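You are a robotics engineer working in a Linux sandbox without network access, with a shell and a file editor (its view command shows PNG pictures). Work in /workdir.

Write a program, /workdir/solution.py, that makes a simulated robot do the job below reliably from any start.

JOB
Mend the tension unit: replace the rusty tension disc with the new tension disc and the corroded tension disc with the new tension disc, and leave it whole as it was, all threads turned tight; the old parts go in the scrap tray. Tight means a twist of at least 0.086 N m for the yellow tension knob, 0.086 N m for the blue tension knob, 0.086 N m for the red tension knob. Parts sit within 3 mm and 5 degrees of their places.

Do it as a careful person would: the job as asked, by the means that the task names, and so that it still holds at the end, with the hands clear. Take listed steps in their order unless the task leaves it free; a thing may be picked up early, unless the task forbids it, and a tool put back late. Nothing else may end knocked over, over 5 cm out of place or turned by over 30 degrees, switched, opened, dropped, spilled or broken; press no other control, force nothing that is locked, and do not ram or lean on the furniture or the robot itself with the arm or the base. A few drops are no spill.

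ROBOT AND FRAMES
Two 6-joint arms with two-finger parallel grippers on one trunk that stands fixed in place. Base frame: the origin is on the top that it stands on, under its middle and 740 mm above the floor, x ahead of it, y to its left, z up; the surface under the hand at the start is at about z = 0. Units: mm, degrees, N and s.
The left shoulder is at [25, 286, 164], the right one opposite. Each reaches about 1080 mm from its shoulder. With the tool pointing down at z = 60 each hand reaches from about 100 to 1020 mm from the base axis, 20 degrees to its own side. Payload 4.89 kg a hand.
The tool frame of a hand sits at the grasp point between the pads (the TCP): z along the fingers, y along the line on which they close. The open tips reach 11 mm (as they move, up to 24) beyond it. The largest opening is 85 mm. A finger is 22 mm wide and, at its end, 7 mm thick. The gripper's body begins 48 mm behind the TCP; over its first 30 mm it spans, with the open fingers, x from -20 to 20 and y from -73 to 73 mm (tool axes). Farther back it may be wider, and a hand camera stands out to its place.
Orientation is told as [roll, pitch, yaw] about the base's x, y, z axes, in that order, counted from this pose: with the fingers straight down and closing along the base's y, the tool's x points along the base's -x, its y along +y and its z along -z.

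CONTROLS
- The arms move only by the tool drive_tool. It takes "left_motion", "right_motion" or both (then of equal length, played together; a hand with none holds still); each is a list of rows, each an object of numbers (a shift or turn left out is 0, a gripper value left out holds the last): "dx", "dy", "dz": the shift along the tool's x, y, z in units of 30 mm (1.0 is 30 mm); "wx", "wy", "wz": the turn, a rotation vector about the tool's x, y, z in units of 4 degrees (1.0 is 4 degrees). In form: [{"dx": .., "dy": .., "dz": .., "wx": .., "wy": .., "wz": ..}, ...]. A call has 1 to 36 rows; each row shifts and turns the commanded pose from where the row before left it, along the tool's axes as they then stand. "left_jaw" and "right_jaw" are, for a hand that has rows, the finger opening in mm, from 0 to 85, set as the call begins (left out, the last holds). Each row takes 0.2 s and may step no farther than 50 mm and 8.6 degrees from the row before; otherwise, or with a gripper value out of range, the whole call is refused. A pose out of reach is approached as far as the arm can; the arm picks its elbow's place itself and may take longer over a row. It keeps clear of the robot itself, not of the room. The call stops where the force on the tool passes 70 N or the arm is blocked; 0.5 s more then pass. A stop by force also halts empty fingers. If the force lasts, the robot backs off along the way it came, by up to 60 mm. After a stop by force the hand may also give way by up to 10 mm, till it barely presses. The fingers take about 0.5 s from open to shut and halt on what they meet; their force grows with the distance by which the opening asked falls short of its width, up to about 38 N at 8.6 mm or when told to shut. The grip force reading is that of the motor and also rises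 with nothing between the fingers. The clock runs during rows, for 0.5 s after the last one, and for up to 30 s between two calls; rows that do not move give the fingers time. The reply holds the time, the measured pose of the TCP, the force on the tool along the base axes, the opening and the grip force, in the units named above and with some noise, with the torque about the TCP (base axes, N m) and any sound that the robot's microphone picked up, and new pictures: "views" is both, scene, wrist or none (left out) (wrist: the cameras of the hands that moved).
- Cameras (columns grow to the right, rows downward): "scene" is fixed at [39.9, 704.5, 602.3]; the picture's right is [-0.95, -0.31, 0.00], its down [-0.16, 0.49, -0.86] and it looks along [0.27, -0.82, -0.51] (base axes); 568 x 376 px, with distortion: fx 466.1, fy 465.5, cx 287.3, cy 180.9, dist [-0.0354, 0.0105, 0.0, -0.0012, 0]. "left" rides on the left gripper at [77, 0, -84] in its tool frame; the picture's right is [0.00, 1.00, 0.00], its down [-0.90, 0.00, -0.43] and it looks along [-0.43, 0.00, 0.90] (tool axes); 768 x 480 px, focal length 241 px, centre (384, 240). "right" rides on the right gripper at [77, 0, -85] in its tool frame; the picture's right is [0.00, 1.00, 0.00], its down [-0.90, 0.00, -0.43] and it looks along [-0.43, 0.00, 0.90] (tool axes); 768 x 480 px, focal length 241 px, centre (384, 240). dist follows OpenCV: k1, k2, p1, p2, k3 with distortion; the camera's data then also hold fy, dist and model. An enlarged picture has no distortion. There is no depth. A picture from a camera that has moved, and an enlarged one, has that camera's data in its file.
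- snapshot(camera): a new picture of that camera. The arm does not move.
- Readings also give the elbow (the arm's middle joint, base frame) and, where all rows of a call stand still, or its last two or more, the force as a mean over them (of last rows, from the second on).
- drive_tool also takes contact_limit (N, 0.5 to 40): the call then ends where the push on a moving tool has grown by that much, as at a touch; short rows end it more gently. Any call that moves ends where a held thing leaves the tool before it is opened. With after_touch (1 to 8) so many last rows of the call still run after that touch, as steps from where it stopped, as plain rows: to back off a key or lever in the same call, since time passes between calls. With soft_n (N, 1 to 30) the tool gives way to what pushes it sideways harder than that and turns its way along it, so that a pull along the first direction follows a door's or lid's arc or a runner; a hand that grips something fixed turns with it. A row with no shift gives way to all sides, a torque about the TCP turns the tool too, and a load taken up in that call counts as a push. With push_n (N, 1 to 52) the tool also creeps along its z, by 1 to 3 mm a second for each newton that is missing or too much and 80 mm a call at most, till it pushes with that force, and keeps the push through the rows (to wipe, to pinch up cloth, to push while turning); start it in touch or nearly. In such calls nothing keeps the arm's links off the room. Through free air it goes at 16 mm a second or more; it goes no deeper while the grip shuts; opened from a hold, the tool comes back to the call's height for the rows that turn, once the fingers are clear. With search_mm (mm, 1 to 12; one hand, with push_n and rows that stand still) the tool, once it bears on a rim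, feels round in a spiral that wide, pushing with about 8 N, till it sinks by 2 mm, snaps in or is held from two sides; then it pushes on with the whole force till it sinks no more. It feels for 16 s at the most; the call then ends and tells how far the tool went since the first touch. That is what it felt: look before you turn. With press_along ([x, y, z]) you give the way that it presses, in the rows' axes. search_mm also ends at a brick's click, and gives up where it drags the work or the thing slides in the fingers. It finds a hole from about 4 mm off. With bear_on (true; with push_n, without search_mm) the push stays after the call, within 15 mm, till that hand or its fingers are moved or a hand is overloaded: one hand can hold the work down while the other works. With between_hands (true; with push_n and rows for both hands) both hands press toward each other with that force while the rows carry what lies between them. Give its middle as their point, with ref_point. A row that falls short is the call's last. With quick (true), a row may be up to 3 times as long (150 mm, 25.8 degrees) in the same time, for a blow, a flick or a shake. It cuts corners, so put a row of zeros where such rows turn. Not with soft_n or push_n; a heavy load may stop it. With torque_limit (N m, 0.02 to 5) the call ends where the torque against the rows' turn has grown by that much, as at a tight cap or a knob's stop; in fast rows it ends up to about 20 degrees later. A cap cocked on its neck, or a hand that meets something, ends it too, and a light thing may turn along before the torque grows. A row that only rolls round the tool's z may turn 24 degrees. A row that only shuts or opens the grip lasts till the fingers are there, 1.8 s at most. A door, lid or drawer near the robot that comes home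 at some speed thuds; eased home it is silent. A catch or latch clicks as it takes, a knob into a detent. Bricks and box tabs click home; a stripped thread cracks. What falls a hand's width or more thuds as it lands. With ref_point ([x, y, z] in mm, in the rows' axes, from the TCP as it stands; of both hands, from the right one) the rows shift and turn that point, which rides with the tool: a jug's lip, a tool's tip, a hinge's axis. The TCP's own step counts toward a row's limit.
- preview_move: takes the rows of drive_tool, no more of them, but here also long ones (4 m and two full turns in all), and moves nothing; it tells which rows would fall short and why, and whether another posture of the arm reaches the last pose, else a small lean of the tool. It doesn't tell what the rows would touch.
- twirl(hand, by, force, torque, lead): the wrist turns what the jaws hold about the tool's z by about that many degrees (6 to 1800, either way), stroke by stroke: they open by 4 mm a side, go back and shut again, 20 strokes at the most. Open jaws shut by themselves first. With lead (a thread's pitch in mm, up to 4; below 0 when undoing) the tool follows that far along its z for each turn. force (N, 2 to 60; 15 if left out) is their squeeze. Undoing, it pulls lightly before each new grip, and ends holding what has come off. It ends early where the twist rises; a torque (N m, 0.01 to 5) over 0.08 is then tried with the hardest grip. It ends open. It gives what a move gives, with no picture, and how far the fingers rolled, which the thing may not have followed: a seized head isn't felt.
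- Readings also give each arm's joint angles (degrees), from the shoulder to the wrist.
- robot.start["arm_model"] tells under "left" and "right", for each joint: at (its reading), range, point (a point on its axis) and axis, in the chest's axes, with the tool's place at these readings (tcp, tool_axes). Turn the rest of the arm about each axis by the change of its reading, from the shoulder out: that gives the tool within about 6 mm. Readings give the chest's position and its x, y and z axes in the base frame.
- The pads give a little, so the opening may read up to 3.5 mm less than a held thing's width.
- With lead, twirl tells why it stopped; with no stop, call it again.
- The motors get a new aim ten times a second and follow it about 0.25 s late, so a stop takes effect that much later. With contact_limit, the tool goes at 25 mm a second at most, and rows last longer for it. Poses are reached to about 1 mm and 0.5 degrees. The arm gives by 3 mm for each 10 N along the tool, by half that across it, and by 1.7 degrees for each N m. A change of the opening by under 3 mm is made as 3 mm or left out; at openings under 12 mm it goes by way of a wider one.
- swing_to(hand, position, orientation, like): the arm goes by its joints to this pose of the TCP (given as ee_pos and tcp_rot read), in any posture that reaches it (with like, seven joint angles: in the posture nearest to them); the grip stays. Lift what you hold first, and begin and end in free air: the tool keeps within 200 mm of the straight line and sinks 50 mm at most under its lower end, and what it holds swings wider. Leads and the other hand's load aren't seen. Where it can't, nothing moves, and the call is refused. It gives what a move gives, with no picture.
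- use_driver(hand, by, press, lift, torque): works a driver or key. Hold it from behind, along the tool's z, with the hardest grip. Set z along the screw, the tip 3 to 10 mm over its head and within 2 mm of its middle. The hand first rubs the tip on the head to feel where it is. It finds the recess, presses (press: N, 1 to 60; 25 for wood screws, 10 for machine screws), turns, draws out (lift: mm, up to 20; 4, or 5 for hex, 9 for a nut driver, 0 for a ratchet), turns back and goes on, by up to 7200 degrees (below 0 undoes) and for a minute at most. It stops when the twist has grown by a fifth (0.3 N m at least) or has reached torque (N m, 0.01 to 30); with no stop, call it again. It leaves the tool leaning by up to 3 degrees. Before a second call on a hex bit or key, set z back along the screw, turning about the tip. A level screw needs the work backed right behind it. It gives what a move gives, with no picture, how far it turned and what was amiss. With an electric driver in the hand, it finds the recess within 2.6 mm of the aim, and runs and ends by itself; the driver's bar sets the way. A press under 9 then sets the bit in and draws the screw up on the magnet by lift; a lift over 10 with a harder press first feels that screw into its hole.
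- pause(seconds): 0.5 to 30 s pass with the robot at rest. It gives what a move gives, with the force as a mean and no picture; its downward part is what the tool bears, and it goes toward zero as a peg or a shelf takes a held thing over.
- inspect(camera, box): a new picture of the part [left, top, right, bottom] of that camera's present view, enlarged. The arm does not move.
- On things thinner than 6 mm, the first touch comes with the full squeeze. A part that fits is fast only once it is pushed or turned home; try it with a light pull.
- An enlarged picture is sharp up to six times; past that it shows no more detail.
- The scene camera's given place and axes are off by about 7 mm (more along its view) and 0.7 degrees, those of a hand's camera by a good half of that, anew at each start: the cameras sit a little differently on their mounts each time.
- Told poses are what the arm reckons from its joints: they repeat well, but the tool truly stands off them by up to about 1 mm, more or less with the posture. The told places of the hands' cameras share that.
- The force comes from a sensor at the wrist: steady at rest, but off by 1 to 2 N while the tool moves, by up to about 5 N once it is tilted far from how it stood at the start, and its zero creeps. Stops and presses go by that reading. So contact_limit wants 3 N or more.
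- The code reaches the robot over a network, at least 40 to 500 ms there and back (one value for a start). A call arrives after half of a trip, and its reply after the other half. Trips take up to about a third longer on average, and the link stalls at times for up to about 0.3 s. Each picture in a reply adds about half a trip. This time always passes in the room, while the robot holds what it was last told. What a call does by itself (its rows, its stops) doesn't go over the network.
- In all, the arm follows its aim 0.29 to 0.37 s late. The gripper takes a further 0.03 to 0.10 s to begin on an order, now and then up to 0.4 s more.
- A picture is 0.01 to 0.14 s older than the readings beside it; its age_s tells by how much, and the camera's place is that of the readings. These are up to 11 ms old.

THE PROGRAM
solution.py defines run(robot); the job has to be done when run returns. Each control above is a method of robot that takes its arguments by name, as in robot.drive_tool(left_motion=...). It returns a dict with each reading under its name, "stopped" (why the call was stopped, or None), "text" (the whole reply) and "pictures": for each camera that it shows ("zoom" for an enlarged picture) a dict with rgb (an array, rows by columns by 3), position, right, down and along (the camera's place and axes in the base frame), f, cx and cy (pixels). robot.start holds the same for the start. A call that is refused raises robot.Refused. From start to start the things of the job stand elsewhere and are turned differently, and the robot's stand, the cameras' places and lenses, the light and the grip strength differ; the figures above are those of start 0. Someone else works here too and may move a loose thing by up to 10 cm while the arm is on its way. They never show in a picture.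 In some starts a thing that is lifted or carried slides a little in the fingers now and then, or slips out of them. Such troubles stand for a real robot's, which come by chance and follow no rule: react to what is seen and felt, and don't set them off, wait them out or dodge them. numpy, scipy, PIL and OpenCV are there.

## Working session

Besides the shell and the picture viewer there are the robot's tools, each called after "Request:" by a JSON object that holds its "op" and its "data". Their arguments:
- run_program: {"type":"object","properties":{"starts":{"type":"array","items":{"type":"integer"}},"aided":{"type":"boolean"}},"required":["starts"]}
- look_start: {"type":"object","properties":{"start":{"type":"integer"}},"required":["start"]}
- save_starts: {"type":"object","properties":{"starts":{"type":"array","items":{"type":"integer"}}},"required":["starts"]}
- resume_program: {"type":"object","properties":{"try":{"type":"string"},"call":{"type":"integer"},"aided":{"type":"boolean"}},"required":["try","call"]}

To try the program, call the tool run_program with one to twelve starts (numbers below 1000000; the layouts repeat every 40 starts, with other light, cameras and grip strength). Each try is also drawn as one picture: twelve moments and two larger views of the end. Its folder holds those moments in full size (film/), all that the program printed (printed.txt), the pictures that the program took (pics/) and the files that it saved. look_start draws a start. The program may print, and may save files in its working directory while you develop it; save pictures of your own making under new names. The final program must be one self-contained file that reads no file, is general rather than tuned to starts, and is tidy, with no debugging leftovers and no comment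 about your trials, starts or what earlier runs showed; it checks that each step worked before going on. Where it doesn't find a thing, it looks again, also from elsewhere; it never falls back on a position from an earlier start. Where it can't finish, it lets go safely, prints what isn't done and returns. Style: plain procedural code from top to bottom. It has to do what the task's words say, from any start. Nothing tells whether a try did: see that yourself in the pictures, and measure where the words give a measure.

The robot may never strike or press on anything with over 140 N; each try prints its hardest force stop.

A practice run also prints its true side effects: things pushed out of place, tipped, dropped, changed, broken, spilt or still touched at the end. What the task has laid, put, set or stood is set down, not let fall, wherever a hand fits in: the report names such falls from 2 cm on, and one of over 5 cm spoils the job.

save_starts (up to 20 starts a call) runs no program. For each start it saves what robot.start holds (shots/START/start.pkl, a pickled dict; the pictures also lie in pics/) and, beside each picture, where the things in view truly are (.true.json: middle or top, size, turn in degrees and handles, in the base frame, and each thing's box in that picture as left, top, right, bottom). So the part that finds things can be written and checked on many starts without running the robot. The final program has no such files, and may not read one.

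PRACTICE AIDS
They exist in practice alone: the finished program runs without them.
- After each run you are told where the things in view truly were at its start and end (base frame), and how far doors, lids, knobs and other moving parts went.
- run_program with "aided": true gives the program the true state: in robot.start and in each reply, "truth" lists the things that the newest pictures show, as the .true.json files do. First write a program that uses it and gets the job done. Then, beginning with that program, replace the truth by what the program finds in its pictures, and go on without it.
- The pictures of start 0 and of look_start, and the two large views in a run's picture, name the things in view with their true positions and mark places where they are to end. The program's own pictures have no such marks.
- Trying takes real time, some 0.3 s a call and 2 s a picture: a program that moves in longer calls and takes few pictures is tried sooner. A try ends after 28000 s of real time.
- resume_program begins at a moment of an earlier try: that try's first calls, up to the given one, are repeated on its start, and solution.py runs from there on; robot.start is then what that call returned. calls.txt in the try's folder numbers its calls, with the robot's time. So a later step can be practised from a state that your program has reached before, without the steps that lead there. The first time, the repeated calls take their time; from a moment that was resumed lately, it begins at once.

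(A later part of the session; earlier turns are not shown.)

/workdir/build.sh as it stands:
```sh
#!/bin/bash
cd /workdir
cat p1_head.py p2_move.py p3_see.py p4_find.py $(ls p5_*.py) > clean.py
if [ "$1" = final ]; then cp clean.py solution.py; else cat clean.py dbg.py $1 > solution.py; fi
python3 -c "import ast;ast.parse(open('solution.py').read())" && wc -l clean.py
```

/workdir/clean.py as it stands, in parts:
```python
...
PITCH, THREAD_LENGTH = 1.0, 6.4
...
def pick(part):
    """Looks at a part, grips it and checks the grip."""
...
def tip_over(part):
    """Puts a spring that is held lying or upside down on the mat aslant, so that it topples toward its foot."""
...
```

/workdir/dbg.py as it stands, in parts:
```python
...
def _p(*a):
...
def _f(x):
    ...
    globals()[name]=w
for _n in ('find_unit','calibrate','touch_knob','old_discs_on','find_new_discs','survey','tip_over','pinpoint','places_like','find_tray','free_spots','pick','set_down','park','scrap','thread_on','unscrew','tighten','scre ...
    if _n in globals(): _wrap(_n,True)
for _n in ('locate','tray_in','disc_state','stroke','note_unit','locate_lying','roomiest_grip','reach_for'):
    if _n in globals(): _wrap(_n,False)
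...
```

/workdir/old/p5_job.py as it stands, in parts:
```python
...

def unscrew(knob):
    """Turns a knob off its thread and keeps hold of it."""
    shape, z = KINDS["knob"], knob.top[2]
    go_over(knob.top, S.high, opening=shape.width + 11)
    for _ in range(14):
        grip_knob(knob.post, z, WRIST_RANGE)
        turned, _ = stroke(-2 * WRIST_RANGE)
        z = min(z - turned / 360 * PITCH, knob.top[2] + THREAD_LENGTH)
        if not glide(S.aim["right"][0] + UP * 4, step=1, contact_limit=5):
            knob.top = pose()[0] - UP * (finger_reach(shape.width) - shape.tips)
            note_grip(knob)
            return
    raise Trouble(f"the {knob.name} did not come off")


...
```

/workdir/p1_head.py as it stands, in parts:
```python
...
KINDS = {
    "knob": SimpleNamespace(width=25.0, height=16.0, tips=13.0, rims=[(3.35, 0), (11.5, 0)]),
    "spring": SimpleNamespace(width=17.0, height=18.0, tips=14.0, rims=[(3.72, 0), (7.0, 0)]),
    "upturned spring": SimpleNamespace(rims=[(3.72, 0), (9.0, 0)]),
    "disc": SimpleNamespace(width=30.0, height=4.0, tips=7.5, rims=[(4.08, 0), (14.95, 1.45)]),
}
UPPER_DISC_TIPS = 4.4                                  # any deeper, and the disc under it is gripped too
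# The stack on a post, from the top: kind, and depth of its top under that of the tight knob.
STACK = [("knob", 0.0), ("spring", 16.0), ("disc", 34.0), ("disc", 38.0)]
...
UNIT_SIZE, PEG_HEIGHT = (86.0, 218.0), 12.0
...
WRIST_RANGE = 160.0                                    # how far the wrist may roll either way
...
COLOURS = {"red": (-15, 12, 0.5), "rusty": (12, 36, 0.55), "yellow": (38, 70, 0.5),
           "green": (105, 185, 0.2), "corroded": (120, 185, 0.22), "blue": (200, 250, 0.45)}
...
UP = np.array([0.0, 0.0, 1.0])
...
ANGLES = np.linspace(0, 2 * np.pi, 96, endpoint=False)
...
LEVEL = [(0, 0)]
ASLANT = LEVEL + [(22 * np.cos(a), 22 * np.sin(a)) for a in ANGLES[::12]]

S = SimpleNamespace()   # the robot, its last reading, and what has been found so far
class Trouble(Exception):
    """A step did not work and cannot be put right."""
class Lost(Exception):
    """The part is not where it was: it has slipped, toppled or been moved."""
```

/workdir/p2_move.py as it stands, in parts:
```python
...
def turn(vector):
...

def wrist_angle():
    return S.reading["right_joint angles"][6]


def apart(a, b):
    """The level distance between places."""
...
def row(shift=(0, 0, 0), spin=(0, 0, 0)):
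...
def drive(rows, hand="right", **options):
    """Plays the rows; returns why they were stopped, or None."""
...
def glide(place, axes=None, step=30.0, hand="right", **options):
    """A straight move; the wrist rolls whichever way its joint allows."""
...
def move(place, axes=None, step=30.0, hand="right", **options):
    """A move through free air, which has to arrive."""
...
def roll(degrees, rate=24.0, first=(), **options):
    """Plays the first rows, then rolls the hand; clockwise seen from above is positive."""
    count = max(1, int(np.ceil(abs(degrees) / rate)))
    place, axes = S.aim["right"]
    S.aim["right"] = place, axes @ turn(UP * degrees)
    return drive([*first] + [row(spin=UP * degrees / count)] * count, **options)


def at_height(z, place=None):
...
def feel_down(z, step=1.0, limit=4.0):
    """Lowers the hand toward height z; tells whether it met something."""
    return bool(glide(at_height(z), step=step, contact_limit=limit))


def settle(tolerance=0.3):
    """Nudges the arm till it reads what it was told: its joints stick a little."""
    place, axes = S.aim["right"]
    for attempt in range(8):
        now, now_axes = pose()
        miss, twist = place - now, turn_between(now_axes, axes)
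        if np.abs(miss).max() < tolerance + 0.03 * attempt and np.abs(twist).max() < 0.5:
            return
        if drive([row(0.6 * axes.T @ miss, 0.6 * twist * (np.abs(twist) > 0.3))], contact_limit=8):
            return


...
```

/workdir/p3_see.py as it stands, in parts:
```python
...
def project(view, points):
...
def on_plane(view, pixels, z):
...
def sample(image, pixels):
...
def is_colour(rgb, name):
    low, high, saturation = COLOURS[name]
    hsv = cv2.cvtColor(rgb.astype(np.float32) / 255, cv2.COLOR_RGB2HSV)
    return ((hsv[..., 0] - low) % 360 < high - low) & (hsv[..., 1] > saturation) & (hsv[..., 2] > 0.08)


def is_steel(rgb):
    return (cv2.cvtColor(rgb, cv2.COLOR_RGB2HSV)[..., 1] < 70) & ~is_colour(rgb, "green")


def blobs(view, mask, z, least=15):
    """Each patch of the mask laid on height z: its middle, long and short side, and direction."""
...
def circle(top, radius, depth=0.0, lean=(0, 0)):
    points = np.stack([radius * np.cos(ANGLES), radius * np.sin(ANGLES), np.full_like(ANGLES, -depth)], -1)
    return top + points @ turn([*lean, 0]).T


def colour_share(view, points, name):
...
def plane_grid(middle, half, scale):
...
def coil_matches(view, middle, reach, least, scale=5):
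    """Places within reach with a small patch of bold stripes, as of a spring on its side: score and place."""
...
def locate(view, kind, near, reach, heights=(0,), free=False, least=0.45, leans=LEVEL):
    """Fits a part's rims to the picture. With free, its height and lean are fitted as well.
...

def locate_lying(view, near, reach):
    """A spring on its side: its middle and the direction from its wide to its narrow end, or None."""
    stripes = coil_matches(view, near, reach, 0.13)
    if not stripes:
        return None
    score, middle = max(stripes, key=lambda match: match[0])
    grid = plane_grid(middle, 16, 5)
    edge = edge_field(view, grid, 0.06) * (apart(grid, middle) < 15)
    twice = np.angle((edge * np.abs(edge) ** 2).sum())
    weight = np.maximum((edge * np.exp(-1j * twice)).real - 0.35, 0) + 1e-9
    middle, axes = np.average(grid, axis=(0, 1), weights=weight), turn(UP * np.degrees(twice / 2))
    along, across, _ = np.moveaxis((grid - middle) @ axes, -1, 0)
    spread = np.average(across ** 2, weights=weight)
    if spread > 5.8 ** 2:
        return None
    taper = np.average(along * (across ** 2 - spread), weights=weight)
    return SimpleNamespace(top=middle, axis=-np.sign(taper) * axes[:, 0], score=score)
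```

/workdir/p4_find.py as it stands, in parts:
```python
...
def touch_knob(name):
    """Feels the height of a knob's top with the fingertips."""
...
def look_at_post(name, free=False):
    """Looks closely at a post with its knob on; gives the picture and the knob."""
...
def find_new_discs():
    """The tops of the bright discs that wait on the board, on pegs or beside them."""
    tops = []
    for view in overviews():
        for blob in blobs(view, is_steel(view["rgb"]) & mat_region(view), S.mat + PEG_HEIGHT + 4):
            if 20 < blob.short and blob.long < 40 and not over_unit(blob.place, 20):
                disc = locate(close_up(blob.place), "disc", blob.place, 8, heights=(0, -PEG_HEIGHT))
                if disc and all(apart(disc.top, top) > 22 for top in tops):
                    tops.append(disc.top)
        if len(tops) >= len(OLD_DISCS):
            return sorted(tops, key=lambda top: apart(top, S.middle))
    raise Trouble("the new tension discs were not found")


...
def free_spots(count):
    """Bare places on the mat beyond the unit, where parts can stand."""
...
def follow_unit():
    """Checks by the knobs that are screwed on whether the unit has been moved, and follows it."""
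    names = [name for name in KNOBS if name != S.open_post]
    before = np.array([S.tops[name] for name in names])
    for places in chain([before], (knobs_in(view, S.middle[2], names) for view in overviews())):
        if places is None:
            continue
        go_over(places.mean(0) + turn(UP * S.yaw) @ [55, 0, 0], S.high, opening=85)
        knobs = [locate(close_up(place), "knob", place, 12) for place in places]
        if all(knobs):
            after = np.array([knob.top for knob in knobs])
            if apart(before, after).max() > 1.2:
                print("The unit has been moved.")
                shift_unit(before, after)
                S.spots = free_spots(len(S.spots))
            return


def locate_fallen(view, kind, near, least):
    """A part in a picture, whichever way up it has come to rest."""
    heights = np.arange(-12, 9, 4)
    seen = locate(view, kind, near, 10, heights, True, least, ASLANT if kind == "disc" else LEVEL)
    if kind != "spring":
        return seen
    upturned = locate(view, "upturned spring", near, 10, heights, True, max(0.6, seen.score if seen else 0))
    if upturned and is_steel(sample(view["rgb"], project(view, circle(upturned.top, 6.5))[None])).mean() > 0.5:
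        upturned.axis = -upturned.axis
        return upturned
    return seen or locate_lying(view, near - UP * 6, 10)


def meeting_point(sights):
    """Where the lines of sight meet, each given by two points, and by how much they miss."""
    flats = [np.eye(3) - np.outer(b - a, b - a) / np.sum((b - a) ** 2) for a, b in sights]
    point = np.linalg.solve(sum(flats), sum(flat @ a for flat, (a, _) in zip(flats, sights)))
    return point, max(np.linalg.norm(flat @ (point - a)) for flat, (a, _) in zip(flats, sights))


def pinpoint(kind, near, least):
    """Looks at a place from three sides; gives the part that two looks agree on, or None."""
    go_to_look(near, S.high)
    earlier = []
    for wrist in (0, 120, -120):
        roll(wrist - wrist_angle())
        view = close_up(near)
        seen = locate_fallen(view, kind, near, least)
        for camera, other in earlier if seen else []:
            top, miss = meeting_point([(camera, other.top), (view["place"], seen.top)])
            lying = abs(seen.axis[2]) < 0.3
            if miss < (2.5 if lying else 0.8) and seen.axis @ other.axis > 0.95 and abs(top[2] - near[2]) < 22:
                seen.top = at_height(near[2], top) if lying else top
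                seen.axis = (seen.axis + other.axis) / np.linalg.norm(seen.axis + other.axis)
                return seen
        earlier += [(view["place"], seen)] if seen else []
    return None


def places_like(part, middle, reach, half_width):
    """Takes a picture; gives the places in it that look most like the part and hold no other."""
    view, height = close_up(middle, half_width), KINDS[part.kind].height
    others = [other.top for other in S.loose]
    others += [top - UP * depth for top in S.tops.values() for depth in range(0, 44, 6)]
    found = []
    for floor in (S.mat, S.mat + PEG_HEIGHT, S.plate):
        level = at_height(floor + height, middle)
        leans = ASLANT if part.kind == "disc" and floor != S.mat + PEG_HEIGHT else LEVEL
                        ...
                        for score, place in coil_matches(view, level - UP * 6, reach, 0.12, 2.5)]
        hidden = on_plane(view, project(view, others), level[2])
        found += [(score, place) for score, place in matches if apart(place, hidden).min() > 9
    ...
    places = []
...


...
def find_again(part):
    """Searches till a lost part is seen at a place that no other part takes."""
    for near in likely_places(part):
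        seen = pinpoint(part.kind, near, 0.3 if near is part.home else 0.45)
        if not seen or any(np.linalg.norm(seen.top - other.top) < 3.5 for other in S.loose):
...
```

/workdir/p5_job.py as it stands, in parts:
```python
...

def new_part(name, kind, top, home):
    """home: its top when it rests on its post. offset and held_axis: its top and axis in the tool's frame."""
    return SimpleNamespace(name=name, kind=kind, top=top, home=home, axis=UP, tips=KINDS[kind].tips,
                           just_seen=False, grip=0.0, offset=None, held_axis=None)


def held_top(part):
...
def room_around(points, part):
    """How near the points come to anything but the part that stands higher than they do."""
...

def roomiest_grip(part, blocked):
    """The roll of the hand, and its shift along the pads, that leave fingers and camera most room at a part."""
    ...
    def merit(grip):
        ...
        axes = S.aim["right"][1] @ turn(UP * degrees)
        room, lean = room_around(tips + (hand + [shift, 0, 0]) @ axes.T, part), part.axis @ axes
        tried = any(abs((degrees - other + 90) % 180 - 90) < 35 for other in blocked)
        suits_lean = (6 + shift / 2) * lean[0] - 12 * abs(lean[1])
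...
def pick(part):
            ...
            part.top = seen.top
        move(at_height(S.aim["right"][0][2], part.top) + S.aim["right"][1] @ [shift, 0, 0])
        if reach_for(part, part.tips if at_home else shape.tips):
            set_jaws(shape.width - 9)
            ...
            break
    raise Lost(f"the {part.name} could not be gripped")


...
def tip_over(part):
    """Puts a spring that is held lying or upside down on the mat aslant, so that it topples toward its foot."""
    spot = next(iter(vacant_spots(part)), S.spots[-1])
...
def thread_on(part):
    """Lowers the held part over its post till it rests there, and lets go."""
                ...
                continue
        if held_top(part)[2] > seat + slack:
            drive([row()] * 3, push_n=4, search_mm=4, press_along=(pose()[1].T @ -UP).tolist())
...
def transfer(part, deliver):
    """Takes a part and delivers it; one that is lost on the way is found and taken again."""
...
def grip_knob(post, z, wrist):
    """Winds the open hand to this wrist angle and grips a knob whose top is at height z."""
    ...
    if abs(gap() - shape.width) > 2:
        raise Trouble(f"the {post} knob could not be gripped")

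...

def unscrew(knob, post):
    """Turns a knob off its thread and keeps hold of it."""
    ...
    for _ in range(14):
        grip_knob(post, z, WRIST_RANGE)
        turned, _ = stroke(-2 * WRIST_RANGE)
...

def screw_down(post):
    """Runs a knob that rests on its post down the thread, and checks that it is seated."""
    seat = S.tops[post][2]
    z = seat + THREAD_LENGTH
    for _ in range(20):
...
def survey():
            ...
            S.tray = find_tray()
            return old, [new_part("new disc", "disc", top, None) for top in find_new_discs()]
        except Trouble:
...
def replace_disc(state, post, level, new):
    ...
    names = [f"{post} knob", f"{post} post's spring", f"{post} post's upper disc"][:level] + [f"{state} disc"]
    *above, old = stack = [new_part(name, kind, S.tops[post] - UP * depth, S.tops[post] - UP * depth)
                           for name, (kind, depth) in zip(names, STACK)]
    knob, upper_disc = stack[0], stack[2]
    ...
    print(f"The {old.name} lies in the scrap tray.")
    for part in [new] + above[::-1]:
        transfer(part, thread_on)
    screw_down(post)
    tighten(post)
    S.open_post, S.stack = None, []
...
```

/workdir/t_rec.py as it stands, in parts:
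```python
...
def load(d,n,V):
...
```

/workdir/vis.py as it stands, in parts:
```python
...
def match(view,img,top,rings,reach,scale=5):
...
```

View /workdir/v/knobs.png

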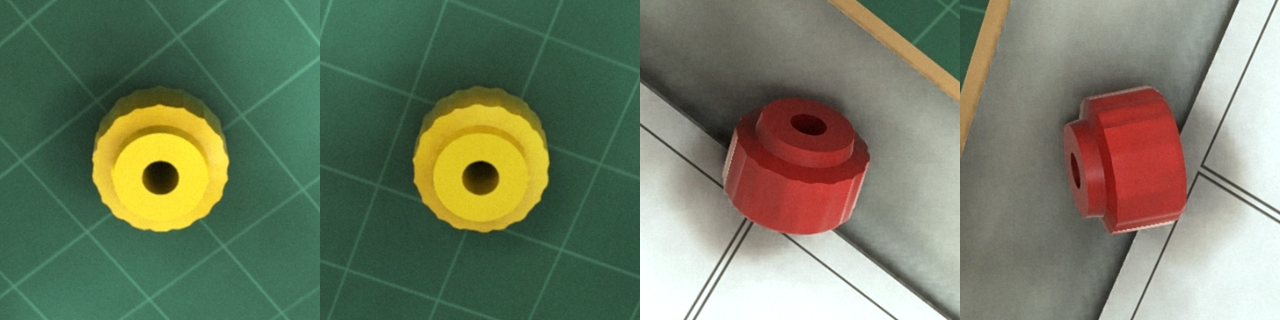

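```bash
cd /workdir && python3 - <<'E'
def sub(f,a,b):
    s=open(f).read(); assert s.count(a)==1,(f,a,s.count(a)); open(f,'w').write(s.replace(a,b))
# head
sub('p1_head.py','''    "spring": Simple''','''    "upturned knob": SimpleNamespace(rims=[(3.35, 0), (8.4, 0)]),
    "spring": Simple''')
sub('p1_head.py','''UPPER_DISC_TIPS =''','''KNOB_OUTLINE = [(11.5, 0), (12.5, 1), (12.5, 12), (8.4, 16)]
UPPER_DISC_TIPS =''')
# moving
sub('p2_move.py','''def wrist_angle():''','''def upward_force():
    return S.reading["right_ft_force"][2]


def wrist_angle():''')
sub('p2_move.py','''    return bool(glide(at_height(z), step=step, contact_limit=limit))
''','''    before = upward_force()
    return bool(glide(at_height(z), step=step, contact_limit=limit)) or upward_force() > before + limit
''')
sub('p2_move.py','''    place, axes = S.aim["right"]
    for attempt in range(8):''','''    (place, axes), before = S.aim["right"], upward_force()
    for attempt in range(8):''')
sub('p2_move.py','''        if drive([row(0.6 * axes.T @ miss, 0.6 * twist * (np.abs(twist) > 0.3))], contact_limit=8):
            return''','''        nudge = row(0.6 * axes.T @ miss, 0.6 * twist * (np.abs(twist) > 0.3))
        if drive([nudge], contact_limit=8) or upward_force() > before + 6:
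            return''')
# seeing
sub('p3_see.py','''    low, high, saturation = COLOURS[name]
    hsv = cv2.cvtColor(rgb.astype(np.float32) / 255, cv2.COLOR_RGB2HSV)
    return ((hsv[..., 0] - low) % 360 < high - low) & (hsv[..., 1] > saturation) & (hsv[..., 2] > 0.08)


def is_steel(rgb):
    return (cv2.cvtColor(rgb, cv2.COLOR_RGB2HSV)[..., 1] < 70) & ~is_colour(rgb, "green")
''','''    hue, saturation, value = cv2.split(cv2.cvtColor(rgb.astype(np.float32) / 255, cv2.COLOR_RGB2HSV))
    if name == "steel":
        return (saturation < 0.275) & ~is_colour(rgb, "green")
    low, high, least = COLOURS[name]
    return ((hue - low) % 360 < high - low) & (saturation > least) & (value > 0.08)
''')
sub('p3_see.py','''def locate_lying(view, near, reach):
    """A spring on its side: its middle and the direction from its wide to its narrow end, or None."""
    stripes = coil_matches(view, near, reach, 0.13)
    if not stripes:
        return None
    score, middle = max(stripes, key=lambda match: match[0])
''','''def locate_lying_spring(view, near):
    """A spring on its side, by its coils: its middle and the direction from its wide to its narrow end, or None."""
    stripes = coil_matches(view, near, 10, 0.13)
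    if not stripes:
        return None
    middle = max(stripes, key=lambda match: match[0])[1]
''')
sub('p3_see.py','''axis=-np.sign(taper) * axes[:, 0], score=score)
''','''axis=-np.sign(taper) * axes[:, 0])


def outline_of(points):
    """The middle of level points, and how far they reach from it in each direction."""
    reach = (points @ COMPASS.T).max(0)
    middle = at_height(points[0, 2], 2 * reach @ COMPASS / len(COMPASS))
    return middle, reach - COMPASS @ middle


def locate_lying_knob(view, near, colour):
    """A knob on its side, by its outline: its middle and the direction from its foot to its top, or None."""
    grid = plane_grid(near, 30, 4)
    patch = ndimage.binary_opening(is_colour(sample(view["rgb"], project(view, grid)), colour), iterations=3)
    if not patch.any():
        return None
    middle, reach = outline_of(grid[patch])
    body = np.concatenate([circle(UP * 7, *rim) for rim in KNOB_OUTLINE])
    shapes = [project(view, middle + body @ turn(np.cross(UP, axis) * 90).T) for axis in COMPASS]
    misses = np.array([reach - outline_of(on_plane(view, shape, near[2]))[1] for shape in shapes])
    best = misses.std(1).argmin()
    if misses[best].std() > 0.45 or abs(misses[best].mean()) > 2:
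        return None
    return SimpleNamespace(top=middle, axis=COMPASS[best])
''')
sub('p1_head.py','''LANE =''','''COMPASS = np.stack([np.cos(ANGLES), np.sin(ANGLES), 0 * ANGLES], -1)
LANE =''')
sub('p1_head.py','''[(22 * np.cos(a), 22 * np.sin(a)) for a in ANGLES[::12]]''','''list(22 * COMPASS[::12, :2])''')
sub('p3_see.py','''    points = np.stack([radius * np.cos(ANGLES), radius * np.sin(ANGLES), np.full_like(ANGLES, -depth)], -1)
    return top + points @ turn([*lean, 0]).T''','''    return top + (radius * COMPASS - depth * UP) @ turn([*lean, 0]).T''')
sub('p4_find.py','is_steel(view["rgb"]) & mat_region','is_colour(view["rgb"], "steel") & mat_region')
s=open('p4_find.py').read()
a=s.index('def locate_fallen'); b=s.index('def meeting_point')
s=s[:a]+'''def locate_fallen(view, part, near, least):
    """A part in a picture, whichever way up it has come to rest."""
    found = None
    for kind in [kind for kind in KINDS if part.kind in kind]:
        seen = locate(view, kind, near, 10, np.arange(-12, 9, 4), True, least, ASLANT if kind == "disc" else LEVEL)
        if seen and colour_share(view, circle(seen.top, 6), part.colour) > 0.35:
            found, seen.axis = seen, seen.axis if kind == part.kind else -seen.axis
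        least = max(0.6, found.score if found else 0)
    if found or part.kind == "disc":
        return found
    if part.kind == "knob":
        return locate_lying_knob(view, near - UP * 4, part.colour)
    return locate_lying_spring(view, near - UP * 6)


'''+s[b:]
open('p4_find.py','w').write(s)
sub('p4_find.py','def pinpoint(kind, near, least):','def pinpoint(part, near, least):')
sub('p4_find.py','locate_fallen(view, kind, near, least)','locate_fallen(view, part, near, least)')
sub('p4_find.py','pinpoint(part.kind, near,','pinpoint(part, near,')
sub('p4_find.py','''        hidden = on_plane''','''        if part.kind == "knob" and floor != S.mat + PEG_HEIGHT:
            matches += [(0.7, blob.place + UP * 4) for blob in blobs(view, is_colour(view["rgb"], part.colour), level[2] - 4)
                        if 13 < blob.short and blob.long < 40]
        hidden = on_plane''')
sub('p4_find.py','''            continue
        if apart(seen.top, part.home) < 4''','''            continue
        if sum(apart(seen.top, place) < 6 for place in part.missed_at) > 1:
            continue
        if apart(seen.top, part.home) < 4''')
sub('p4_find.py','''"""Searches till a lost part is seen at a place that no other part takes."""''','''"""Searches till a lost part is seen at a place where no other part is and it has not been missed twice."""''')
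# job
sub('p5_job.py','''def new_part(name, kind, top, home):''','''def new_part(name, kind, colour, top, home):''')
sub('p5_job.py','''    return SimpleNamespace(name=name, kind=kind, top=top, home=home, axis=UP, tips=KINDS[kind].tips,
                           just_seen=False, grip=0.0, offset=None, held_axis=None)''','''    return SimpleNamespace(name=name, kind=kind, colour=colour, top=top, home=home, axis=UP, tips=KINDS[kind].tips,
                           just_seen=False, missed_at=[], grip=0.0, offset=None, held_axis=None)''')
sub('p5_job.py','''def roomiest_grip(part, blocked):''','''def grip_slant(part):
    """A part that is upside down is gripped aslant, so that the hand can tip it far enough."""
    return turn([0, -20 if part.axis[2] < -0.7 else 0, 0])


def roomiest_grip(part, blocked):''')
sub('p5_job.py','''        room, lean = room_around(tips + (hand + [shift, 0, 0]) @ axes.T, part), part.axis @ axes
''','''        room = room_around(tips + (hand @ grip_slant(part).T + [shift, 0, 0]) @ axes.T, part)
        lean = part.axis @ axes
''')
sub('p5_job.py','''        move(at_height(S.aim["right"][0][2], part.top) + S.aim["right"][1] @ [shift, 0, 0])
''','''        place, axes = S.aim["right"]
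        move(at_height(place[2], part.top) + axes @ [shift, 0, 0], axes @ grip_slant(part))
''')
sub('p5_job.py','''            break
    raise Lost(f"the {part.name} could not be gripped")''','''            break
    part.missed_at.append(part.top)
    raise Lost(f"the {part.name} could not be gripped")''')
sub('p5_job.py','"""Puts a spring that is held','"""Puts a part that is held')
sub('p5_job.py','if held_top(part)[2] > seat + slack:','if attempt and held_top(part)[2] > seat + slack:')
sub('p5_job.py','''        raise Trouble(f"the {post} knob could not be gripped")''','''        raise Lost(f"the {post} knob could not be gripped")''')
sub('p5_job.py','''def screw_down(post):
    """Runs a knob that rests on its post down the thread, and checks that it is seated."""
    seat = S.tops[post][2]
''','''def screw_on(knob):
    """Puts the held knob on its post, runs it down the thread, and checks that it is seated."""
    thread_on(knob)
    post = knob.colour
    seat = S.tops[post][2]
''')
sub('p5_job.py','''def unscrew(knob, post):''','''def unscrew(knob):''')
sub('p5_job.py','''        grip_knob(post, z, WRIST_RANGE)''','''        grip_knob(knob.colour, z, WRIST_RANGE)''')
sub('p5_job.py','unscrew(knob, post)','unscrew(knob)')
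sub('p5_job.py','''    for part in [new] + above[::-1]:
        transfer(part, thread_on)
    screw_down(post)
''','''    for part in [new] + above[:0:-1]:
        transfer(part, thread_on)
    transfer(knob, screw_on)
''')
sub('p5_job.py','new_part("new disc", "disc", top, None)','new_part("new disc", "disc", "steel", top, None)')
sub('p5_job.py','''    *above, old = stack = [new_part(name, kind, S.tops[post] - UP * depth, S.tops[post] - UP * depth)
                           for name, (kind, depth) in zip(names, STACK)]''','''    colours = [post, "steel", "steel"][:level] + [state]
    *above, old = stack = [new_part(name, kind, colour, S.tops[post] - UP * depth, S.tops[post] - UP * depth)
                           for name, colour, (kind, depth) in zip(names, colours, STACK)]''')
sub('dbg.py',"'screw_down'","'screw_on'")
sub('dbg.py',"'locate_lying',","'locate_lying_spring','locate_lying_knob',")
E
./build.sh; python3 chk.py; cat > t_r5.py <<'E'
# replay locate_fallen on the looks of run 022, against the truth
import sys
from multiprocessing import Pool
exec(open('t_rec.py').read().split("if __name__")[0])
def job(a):
    d,n,name,kind,near,least=a
    V=pickle.load(open(d+'/views.pkl','rb')); v=load(d,n,V)
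    colour=name.split()[0] if kind=='knob' or name.split()[0] in('rusty','corroded') else 'steel'
    old=locate(v,kind,near,10,np.arange(-12,9,4),True,least,ASLANT if kind=='disc' else LEVEL)
    seen=locate_fallen(v,SimpleNamespace(kind=kind,colour=colour),near,least)
    tn='tension spring' if kind=='spring' else colour+' tension '+kind if colour!='steel' else 'tension disc'
    c=[t for t in V[n]['truth'] or [] if t['name']==tn and apart(t['centre'],near)<14]
    return kind,colour,(c[0].get('tilt',0) if c else None),(None if not seen else round(float(seen.axis[2]),1)),(None if not old else round(colour_share(v,circle(old.top,6),colour),2)),d[8:],n
jobs=[]
for d in sorted(glob.glob('runs/022_*')):
    name=None
    for l in open(d+'/log.txt'):
        m=re.search(r'> find_again\(\{name=(.*?), top',l)
        if m: name=m.group(1)
        m=re.search(r'locate\(view#(\d+), (knob|spring|disc), (\[.*?\]), 10, \[-12.*?True, ([\d.]+)',l)
        if m and not(d.endswith('11') and int(m.group(1))>740): jobs.append((d,int(m.group(1)),name,m.group(2),np.array(eval(m.group(3))),float(m.group(4))))
from collections import defaultdict
R=defaultdict(list)
for k,c,t,a,sh,d,n in Pool(8).map(job,jobs): R[k,c,'none' if t is None else int(round(t/45)*45),str(a)].append(sh if sh is not None else -1)
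for k in sorted(R,key=str): print(k,len(R[k]),sorted(float(x) for x in R[k] if x>=0)[:6])
E
nproc; OMP_NUM_THREADS=1 timeout 570 python3 t_r5.py
```

```text
1180 clean.py
undefined set() unused set() long [745]
2
('disc', 'corroded', 0, '1.0') 2 [0.84, 0.89]
('disc', 'rusty', 0, '1.0') 12 [1.0, 1.0, 1.0, 1.0, 1.0, 1.0]
('disc', 'rusty', 180, '1.0') 4 [1.0, 1.0, 1.0, 1.0]
('disc', 'steel', 'none', 'None') 5 [0.14, 0.18]
('disc', 'steel', 0, '1.0') 24 [0.98, 0.98, 1.0, 1.0, 1.0, 1.0]
('disc', 'steel', 180, '1.0') 4 [1.0, 1.0, 1.0, 1.0]
('knob', 'red', 'none', '0.0') 6 []
('knob', 'red', 'none', 'None') 21 []
('knob', 'red', 0, '1.0') 16 [1.0, 1.0, 1.0, 1.0, 1.0, 1.0]
('knob', 'red', 90, '0.0') 3 []
('knob', 'yellow', 'none', 'None') 3 []
('knob', 'yellow', 0, '1.0') 6 [1.0, 1.0, 1.0, 1.0, 1.0, 1.0]
('knob', 'yellow', 180, '-1.0') 2 [1.0, 1.0]
('spring', 'steel', 'none', '0.9') 1 [1.0]
('spring', 'steel', 'none', '1.0') 4 [0.96, 0.96, 1.0, 1.0]
('spring', 'steel', 'none', 'None') 11 [0.0, 0.0, 0.0, 0.0]
('spring', 'steel', 0, '1.0') 42 [1.0, 1.0, 1.0, 1.0, 1.0, 1.0]
('spring', 'steel', 90, '-0.0') 1 []
('spring', 'steel', 90, '0.0') 1 []
```

```bash
cd /workdir && sed -i 's/^for k,c,t,a,sh,d,n in Pool(8).map(job,jobs): R/RES=Pool(2).map(job,jobs); pickle.dump((jobs,RES),open("v\/r5.pkl","wb"))\nfor k,c,t,a,sh,d,n in RES: R/' t_r5.py && OMP_NUM_THREADS=1 timeout 570 python3 t_r5.py >/dev/null; python3 - <<'E'
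exec(open('t_rec.py').read().split("if __name__")[0])
jobs,RES=pickle.load(open('v/r5.pkl','rb'))
def crop(d,n,c):
    V=pickle.load(open(d+'/views.pkl','rb')); v=load(d,n,V); p=project(v,np.array(c,float)); r=int(26*v['f']/np.linalg.norm(v['place']-c))
    M=np.float32([[110/r,0,110-p[0]*110/r],[0,110/r,110-p[1]*110/r]]); return cv2.warpAffine(v['rgb'][...,::-1],M,(220,220))
sel=lambda f,k:[j for j,r in zip(jobs,RES) if f(r)][:k]
A=sel(lambda r:r[:2]==('disc','steel') and r[2] is not None and r[2]>170,4)[::2]+sel(lambda r:r[:2]==('disc','steel') and r[2] is not None and r[2]<5,30)[::6][:3]
B=sel(lambda r:r[0]=='spring' and r[2] is None and r[3] is not None,5)
for j in A+B: print(j[0][5:],j[1],j[4].round())
cv2.imwrite('v/flip.png',np.vstack([np.hstack([crop(j[0],j[1],j[4]) for j in X]) for X in (A,B)]))
for j,r in zip(jobs,RES):
    if r[0]=='knob' and r[3]==0:
        V=pickle.load(open(j[0]+'/views.pkl','rb')); s=locate_lying_knob(load(j[0],j[1],V),j[4]-UP*4,'red'); print(j[1],j[4].round(),s.top.round(1),s.axis.round(2))
E
```

```text
022_start11 196 [297.  69.  13.]
022_start18 677 [360. -55.  13.]
022_start11 623 [ 319. -231.   25.]
022_start15 740 [294. -54.  13.]
022_start18 669 [219. -55.  61.]
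022_start11 699 [219. -53.  79.]
022_start15 357 [219.  76.  79.]
022_start15 361 [219.  76.  79.]
022_start15 797 [219. -54.  79.]
022_start24 314 [221.  74.  79.]
528 [411.  34.  25.] [423.8  37.1  21.3] [0.9  0.44 0.  ]
530 [411.  34.  25.] [425.3  41.9  21.3] [0.92 0.38 0.  ]
532 [411.  34.  25.] [427.9  38.7  21.3] [0.9  0.44 0.  ]
545 [413.  29.  25.] [423.6  37.   21.3] [0.9  0.44 0.  ]
547 [413.  29.  25.] [425.4  41.4  21.3] [0.92 0.38 0.  ]
549 [413.  29.  25.] [427.8  38.5  21.3] [0.9  0.44 0.  ]
576 [415.  34.  25.] [423.9  37.3  21.3] [0.9  0.44 0.  ]
578 [415.  34.  25.] [425.4  42.1  21.3] [0.92 0.38 0.  ]
580 [415.  34.  25.] [428.2  38.4  21.3] [0.9  0.44 0.  ]
```

View /workdir/v/flip.png

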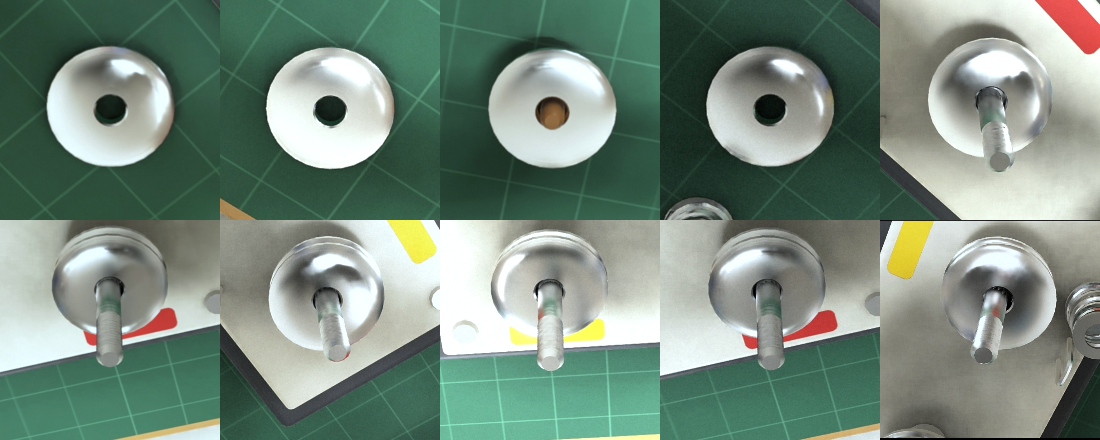

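```bash
cd /workdir && python3 - <<'E'
def sub(f,a,b):
    s=open(f).read(); assert s.count(a)==1,(f,a,s.count(a)); open(f,'w').write(s.replace(a,b))
sub('p4_find.py','''            matches += [(0.7, blob.place + UP * 4) for blob in blobs(view, is_colour(view["rgb"], part.colour), level[2] - 4)
                        if 13 < blob.short and blob.long < 40]
''','''            patches = blobs(view, is_colour(view["rgb"], part.colour), level[2] - 4)
            matches += [(0.7, blob.place + UP * 4) for blob in patches if 13 < blob.short and blob.long < 40]
''')
E
cat > x6.py <<'E'

# toppling test
def replace_disc(state, post, level, new):
    S.tops[post] = at_height(touch_knob(post), S.tops[post])
    S.spots = free_spots(level + 1)
    S.tops[post] = look_at_post(post)[1].top
    knob, spring = [new_part(name, kind, colour, S.tops[post] - UP * depth, S.tops[post] - UP * depth)
                           for name, colour, (kind, depth) in zip([f"{post} knob", f"{post} post's spring"], [post,'steel'], STACK)]
    knob.home = knob.top + UP * THREAD_LENGTH
    S.open_post, S.stack = post, [knob, spring]
    unscrew(knob)
    for part in (knob, spring):
        transfer(part, park)
        for k in range(2 if part is knob else 1):
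            _p('TEST topple',part.name,k)
            part.axis=-UP; part.just_seen=True
            pick(part); tip_over(part); find_again(part)
            _p('TEST found',_f(part))
            if k==0 and abs(part.axis[2])<0.3: part.axis=-part.axis; _p('TEST flipped')
            transfer(part,park)
            _p('TEST parked',_f(part))
    transfer(spring,thread_on); transfer(knob,screw_on)
    raise Trouble('test over')
E
./build.sh x6.py; python3 chk.py
```

```text
1180 clean.py
undefined set() unused set() long []
```

Request:
{"op": "run_program", "data": {"starts": [0,3,16], "aided": true}}

```text
start 0: the program ran to its end; ended at 913 s after 518 calls; force stops 0; side effects: none; picture: runs/023_start0/film.png
truly, at the start (base frame, mm): tension disc middle [320.0, -160.0, 23.0], turned -90.0 degrees; tension disc middle [220.0, 75.0, 59.0], turned -90.0 degrees; tension spring middle [220.0, 75.0, 70.0], turned -90.0 degrees; tension disc middle [220.0, 10.0, 59.0], turned -90.0 degrees; tension spring middle [220.0, 10.0, 70.0], turned -90.0 degrees; tension disc middle [320.0, -230.0, 23.0], turned -90.0 degrees; tension disc middle [220.0, -55.0, 59.0], turned -90.0 degrees; tension spring middle [220.0, -55.0, 70.0], turned -90.0 degrees; yellow tension knob middle [220.0, 75.0, 87.0], turned -90.0 degrees; blue tension knob middle [220.0, 10.0, 87.0], turned -90.0 degrees; red tension knob middle [220.0, -55.0, 87.0], turned -90.0 degrees; rusty tension disc middle [220.0, 75.0, 55.0], turned -90.0 degrees; tray top [240.0, 225.0, 13.0], turned 0.0 degrees; tension unit leaflet middle [536.0, 122.0, 133.0], turned -94.0 degrees; scrap tray middle [240.0, 225.0, 20.0], turned 0.0 degrees; repair board middle [260.0, 10.0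, 15.0], turned -90.0 degrees
truly, at the end (base frame, mm): tension disc middle [320.0, -160.0, 23.0], turned -90.0 degrees; tension disc middle [220.0, 75.0, 59.0], turned -90.0 degrees; tension spring middle [221.0, 75.0, 70.0], turned -156.0 degrees; tension disc middle [220.0, 10.0, 59.0], turned -90.0 degrees; tension spring middle [220.0, 10.0, 70.0], turned -90.0 degrees; tension disc middle [320.0, -230.0, 23.0], turned -90.0 degrees; tension disc middle [220.0, -55.0, 59.0], turned -90.0 degrees; tension spring middle [220.0, -55.0, 70.0], turned -90.0 degrees; yellow tension knob middle [220.0, 75.0, 87.0], turned -167.0 degrees; blue tension knob middle [220.0, 10.0, 87.0], turned -90.0 degrees; red tension knob middle [220.0, -55.0, 87.0], turned -90.0 degrees; rusty tension disc middle [220.0, 75.0, 55.0], turned -90.0 degrees; corroded tension disc middle [220.0, -55.0, 55.0], turned -90.0 degrees; tray top [240.0, 225.0, 13.0], turned 0.0 degrees; tension bracket middle [220.0, 10.0, 50.0], turned -90.0 degrees; repair board middle [260.0, 10.0, 15.0], turned -90.0 degrees
Stopped: test over. Not done: replacing the rusty disc, replacing the corroded disc, checking that all knobs are tight.

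start 3: the program ran to its end; ended at 939 s after 521 calls; force stops 0; side effects: none; picture: runs/023_start3/film.png
truly, at the start (base frame, mm): tension disc middle [420.0, -110.0, 23.0], turned -90.0 degrees; tension disc middle [320.0, 125.0, 59.0], turned -90.0 degrees; tension spring middle [320.0, 125.0, 70.0], turned -90.0 degrees; tension disc middle [320.0, 60.0, 55.0], turned -90.0 degrees; tension disc middle [320.0, 60.0, 59.0], turned -90.0 degrees; tension spring middle [320.0, 60.0, 70.0], turned -90.0 degrees; tension disc middle [420.0, -180.0, 23.0], turned -90.0 degrees; tension disc middle [320.0, -5.0, 59.0], turned -90.0 degrees; tension spring middle [320.0, -5.0, 70.0], turned -90.0 degrees; yellow tension knob middle [320.0, 125.0, 87.0], turned -90.0 degrees; blue tension knob middle [320.0, 60.0, 87.0], turned -90.0 degrees; red tension knob middle [320.0, -5.0, 87.0], turned -90.0 degrees; rusty tension disc middle [320.0, 125.0, 55.0], turned -90.0 degrees; corroded tension disc middle [320.0, -5.0, 55.0], turned -90.0 degrees; tray top [340.0, 275.0, 13.0], turned 0.0 degrees; tension unit leaflet middle [632.0, 130.0, 133.0], turned -89.0 degrees
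truly, at the end (base frame, mm): tension disc middle [420.0, -110.0, 23.0], turned -90.0 degrees; tension disc middle [320.0, 125.0, 59.0], turned -90.0 degrees; tension spring middle [320.0, 125.0, 70.0], turned -88.0 degrees; tension disc middle [320.0, 60.0, 55.0], turned -90.0 degrees; tension disc middle [320.0, 60.0, 59.0], turned -90.0 degrees; tension spring middle [320.0, 60.0, 70.0], turned -90.0 degrees; tension disc middle [420.0, -180.0, 23.0], turned -90.0 degrees; tension disc middle [320.0, -5.0, 59.0], turned -90.0 degrees; tension spring middle [320.0, -5.0, 70.0], turned -90.0 degrees; yellow tension knob middle [320.0, 125.0, 87.0], turned -176.0 degrees; blue tension knob middle [320.0, 60.0, 87.0], turned -90.0 degrees; red tension knob middle [320.0, -5.0, 87.0], turned -90.0 degrees; rusty tension disc middle [320.0, 125.0, 55.0], turned -90.0 degrees; corroded tension disc middle [320.0, -5.0, 55.0], turned -90.0 degrees; tray top [340.0, 275.0, 13.0], turned 0.0 degrees; tension bracket middle [320.0, 60.0, 50.0], turned -90.0 degrees
Looking again: the yellow knob could not be gripped.
Stopped: test over. Not done: replacing the rusty disc, replacing the corroded disc, checking that all knobs are tight.

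start 16: the program ran to its end; ended at 953 s after 507 calls; force stops 0; side effects: none; picture: runs/023_start16/film.png
truly, at the start (base frame, mm): tension disc middle [320.0, -110.0, 23.0], turned -90.0 degrees; tension disc middle [220.0, 125.0, 59.0], turned -90.0 degrees; tension disc middle [220.0, 60.0, 59.0], turned -90.0 degrees; tension disc middle [320.0, -180.0, 23.0], turned -90.0 degrees; tension disc middle [220.0, -5.0, 59.0], turned -90.0 degrees; yellow tension knob middle [220.0, 125.0, 87.0], turned -90.0 degrees; blue tension knob middle [220.0, 60.0, 87.0], turned -90.0 degrees; red tension knob middle [220.0, -5.0, 87.0], turned -90.0 degrees; tray top [240.0, 275.0, 13.0], turned 0.0 degrees; tension unit leaflet middle [522.0, 182.0, 133.0], turned -89.0 degrees; scrap tray middle [240.0, 275.0, 20.0], turned 0.0 degrees
truly, at the end (base frame, mm): tension disc middle [320.0, -110.0, 23.0], turned -90.0 degrees; tension disc middle [220.0, 125.0, 59.0], turned -90.0 degrees; tension spring middle [220.0, 125.0, 70.0], turned -36.0 degrees; tension disc middle [220.0, 60.0, 59.0], turned -90.0 degrees; tension spring middle [220.0, 60.0, 70.0], turned -90.0 degrees; tension disc middle [320.0, -180.0, 23.0], turned -90.0 degrees; tension disc middle [220.0, -5.0, 59.0], turned -90.0 degrees; tension spring middle [220.0, -5.0, 70.0], turned -90.0 degrees; yellow tension knob middle [220.0, 125.0, 87.0], turned 8.0 degrees; blue tension knob middle [220.0, 60.0, 87.0], turned -90.0 degrees; red tension knob middle [220.0, -5.0, 87.0], turned -90.0 degrees; corroded tension disc middle [220.0, -5.0, 55.0], turned -90.0 degrees; tray top [240.0, 275.0, 13.0], turned 0.0 degrees; tension bracket middle [220.0, 60.0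, 50.0], turned -90.0 degrees; repair board middle [260.0, 60.0, 15.0], turned -90.0 degrees; scrap tray middle [240.0, 275.0, 20.0], turned 0.0 degrees
Stopped: test over. Not done: replacing the rusty disc, replacing the corroded disc, checking that all knobs are tight.
```

```bash
cd /workdir; for s in 0 3 16; do echo "== $s"; awk '/TEST topple/{f=1} f' runs/023_start$s/log.txt | grep -E "TEST (topple|flip)|> tip_over|Lost|SOUND" | sed -E 's/.*> tip_over.*axis=\[[^,]*, [^,]*, ([^]]*)\].*/tip(\1)/; s/TEST //' | tr '\n' ' '; echo; done; n=$(grep -n "could not be gripped" runs/023_start3/log.txt | head -1 | cut -d: -f1); sed -n "$((n-6)),$((n+12))p" runs/023_start3/log.txt | sed -E 's/, offset=[^}]*//; s/, \[-12.*\) =/) =/' | cut -c1-170
```

```text
== 0
topple yellow knob 0 tip(-1.0) flipped tip(-0.0) tip(-1.0) tip(0.0) topple yellow knob 1 tip(-1.0) tip(0.0) topple yellow post's spring 0 tip(-1.0) tip(-1.0) tip(-0.0) 
== 3
topple yellow knob 0 tip(-1.0) flipped tip(-0.0) tip(-1.0) tip(0.0) ! pick Lost('the yellow knob could not be gripped') topple yellow knob 1 tip(-1.0) tip(0.0) topple yellow post's spring 0 tip(-1.0) tip(-1.0) 
== 16
topple yellow knob 0 tip(-1.0) flipped tip(-0.0) tip(-1.0) tip(0.0) topple yellow knob 1 tip(-1.0) tip(0.0) topple yellow post's spring 0 tip(-1.0) flipped tip(-0.0) tip(-1.0) 
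  pinpoint() = {top=[434.29, 41.96, 24.52], axis=[-0.01, 0.01, 1.0], seen=0.865, score=0.890}
> pick({name=yellow knob, top=[434.29, 41.96, 24.52], axis=[-0.01, 0.01, 1.0]}) t=386.9
  roomiest_grip({name=yellow knob, top=[434.29, 41.96, 24.52], axis=[-0.01, 0.01, 1.0]}, []) = [0, 0]
  reach_for({name=yellow knob, top=[434.29, 41.96, 24.52], axis=[-0.01, 0.01, 1.0]}, 13.000) = True
  . #236 t=406.5 [434.3, 42.0, 35.6] [-0.1, -0.1, -0.3] F [0.3, 0.2, -0.5] gap 16.1 
  . #237 t=408.1 [434.3, 42.0, 35.5] [-0.1, -0.1, -0.3] F [0.4, 0.3, -0.5] gap 36.4 
! pick Lost('the yellow knob could not be gripped')
> follow_unit() t=408.1
  locate(view#240, knob, [320.16, 60.11, 95.15], 12) = {top=[320.13, 60.01, 95.15], axis=[-0.0, -0.0, 1.0], seen=0.760, score=0.852}
  locate(view#241, knob, [320.05, -4.97, 95.15], 12) = {top=[320.02, -4.94, 95.15], axis=[-0.0, 0.0, 1.0], seen=0.745, score=0.814}
> find_again({name=yellow knob, top=[434.29, 41.96, 24.52], axis=[-0.01, 0.01, 1.0]}) t=411.9
  > places_like({name=yellow knob, top=[434.29, 41.96, 24.52], axis=[-0.01, 0.01, 1.0]}, [434.29, 41.96, 9.15], 120, 128) t=413.5
  places_like() = [[461.89, 88.36, 25.15]]
  > pinpoint({name=yellow knob, top=[434.29, 41.96, 24.52], axis=[-0.01, 0.01, 1.0]}, [461.89, 88.36, 25.15], 0.450) t=413.5
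    locate(view#246, knob, [461.89, 88.36, 25.15], 10) = {top=[461.58, 88.49, 25.49], axis=[-0.02, -0.01, 1.0], seen=0.833, score=0.873}
    locate(view#246, upturned knob, [461.89, 88.36, 25.15], 10) = None
    locate(view#248, knob, [461.89, 88.36, 25.15], 10) = {top=[461.57, 88.96, 25.46], axis=[0.0, 0.0, 1.0], seen=0.833, score=0.880}
    locate(view#248, upturned knob, [461.89, 88.36, 25.15], 10) = None
  pinpoint() = {top=[461.69, 88.68, 24.84], axis=[-0.01, -0.0, 1.0], seen=0.833, score=0.880}
```

```bash
cd /workdir && ./build.sh
```

```text
1180 clean.py
```

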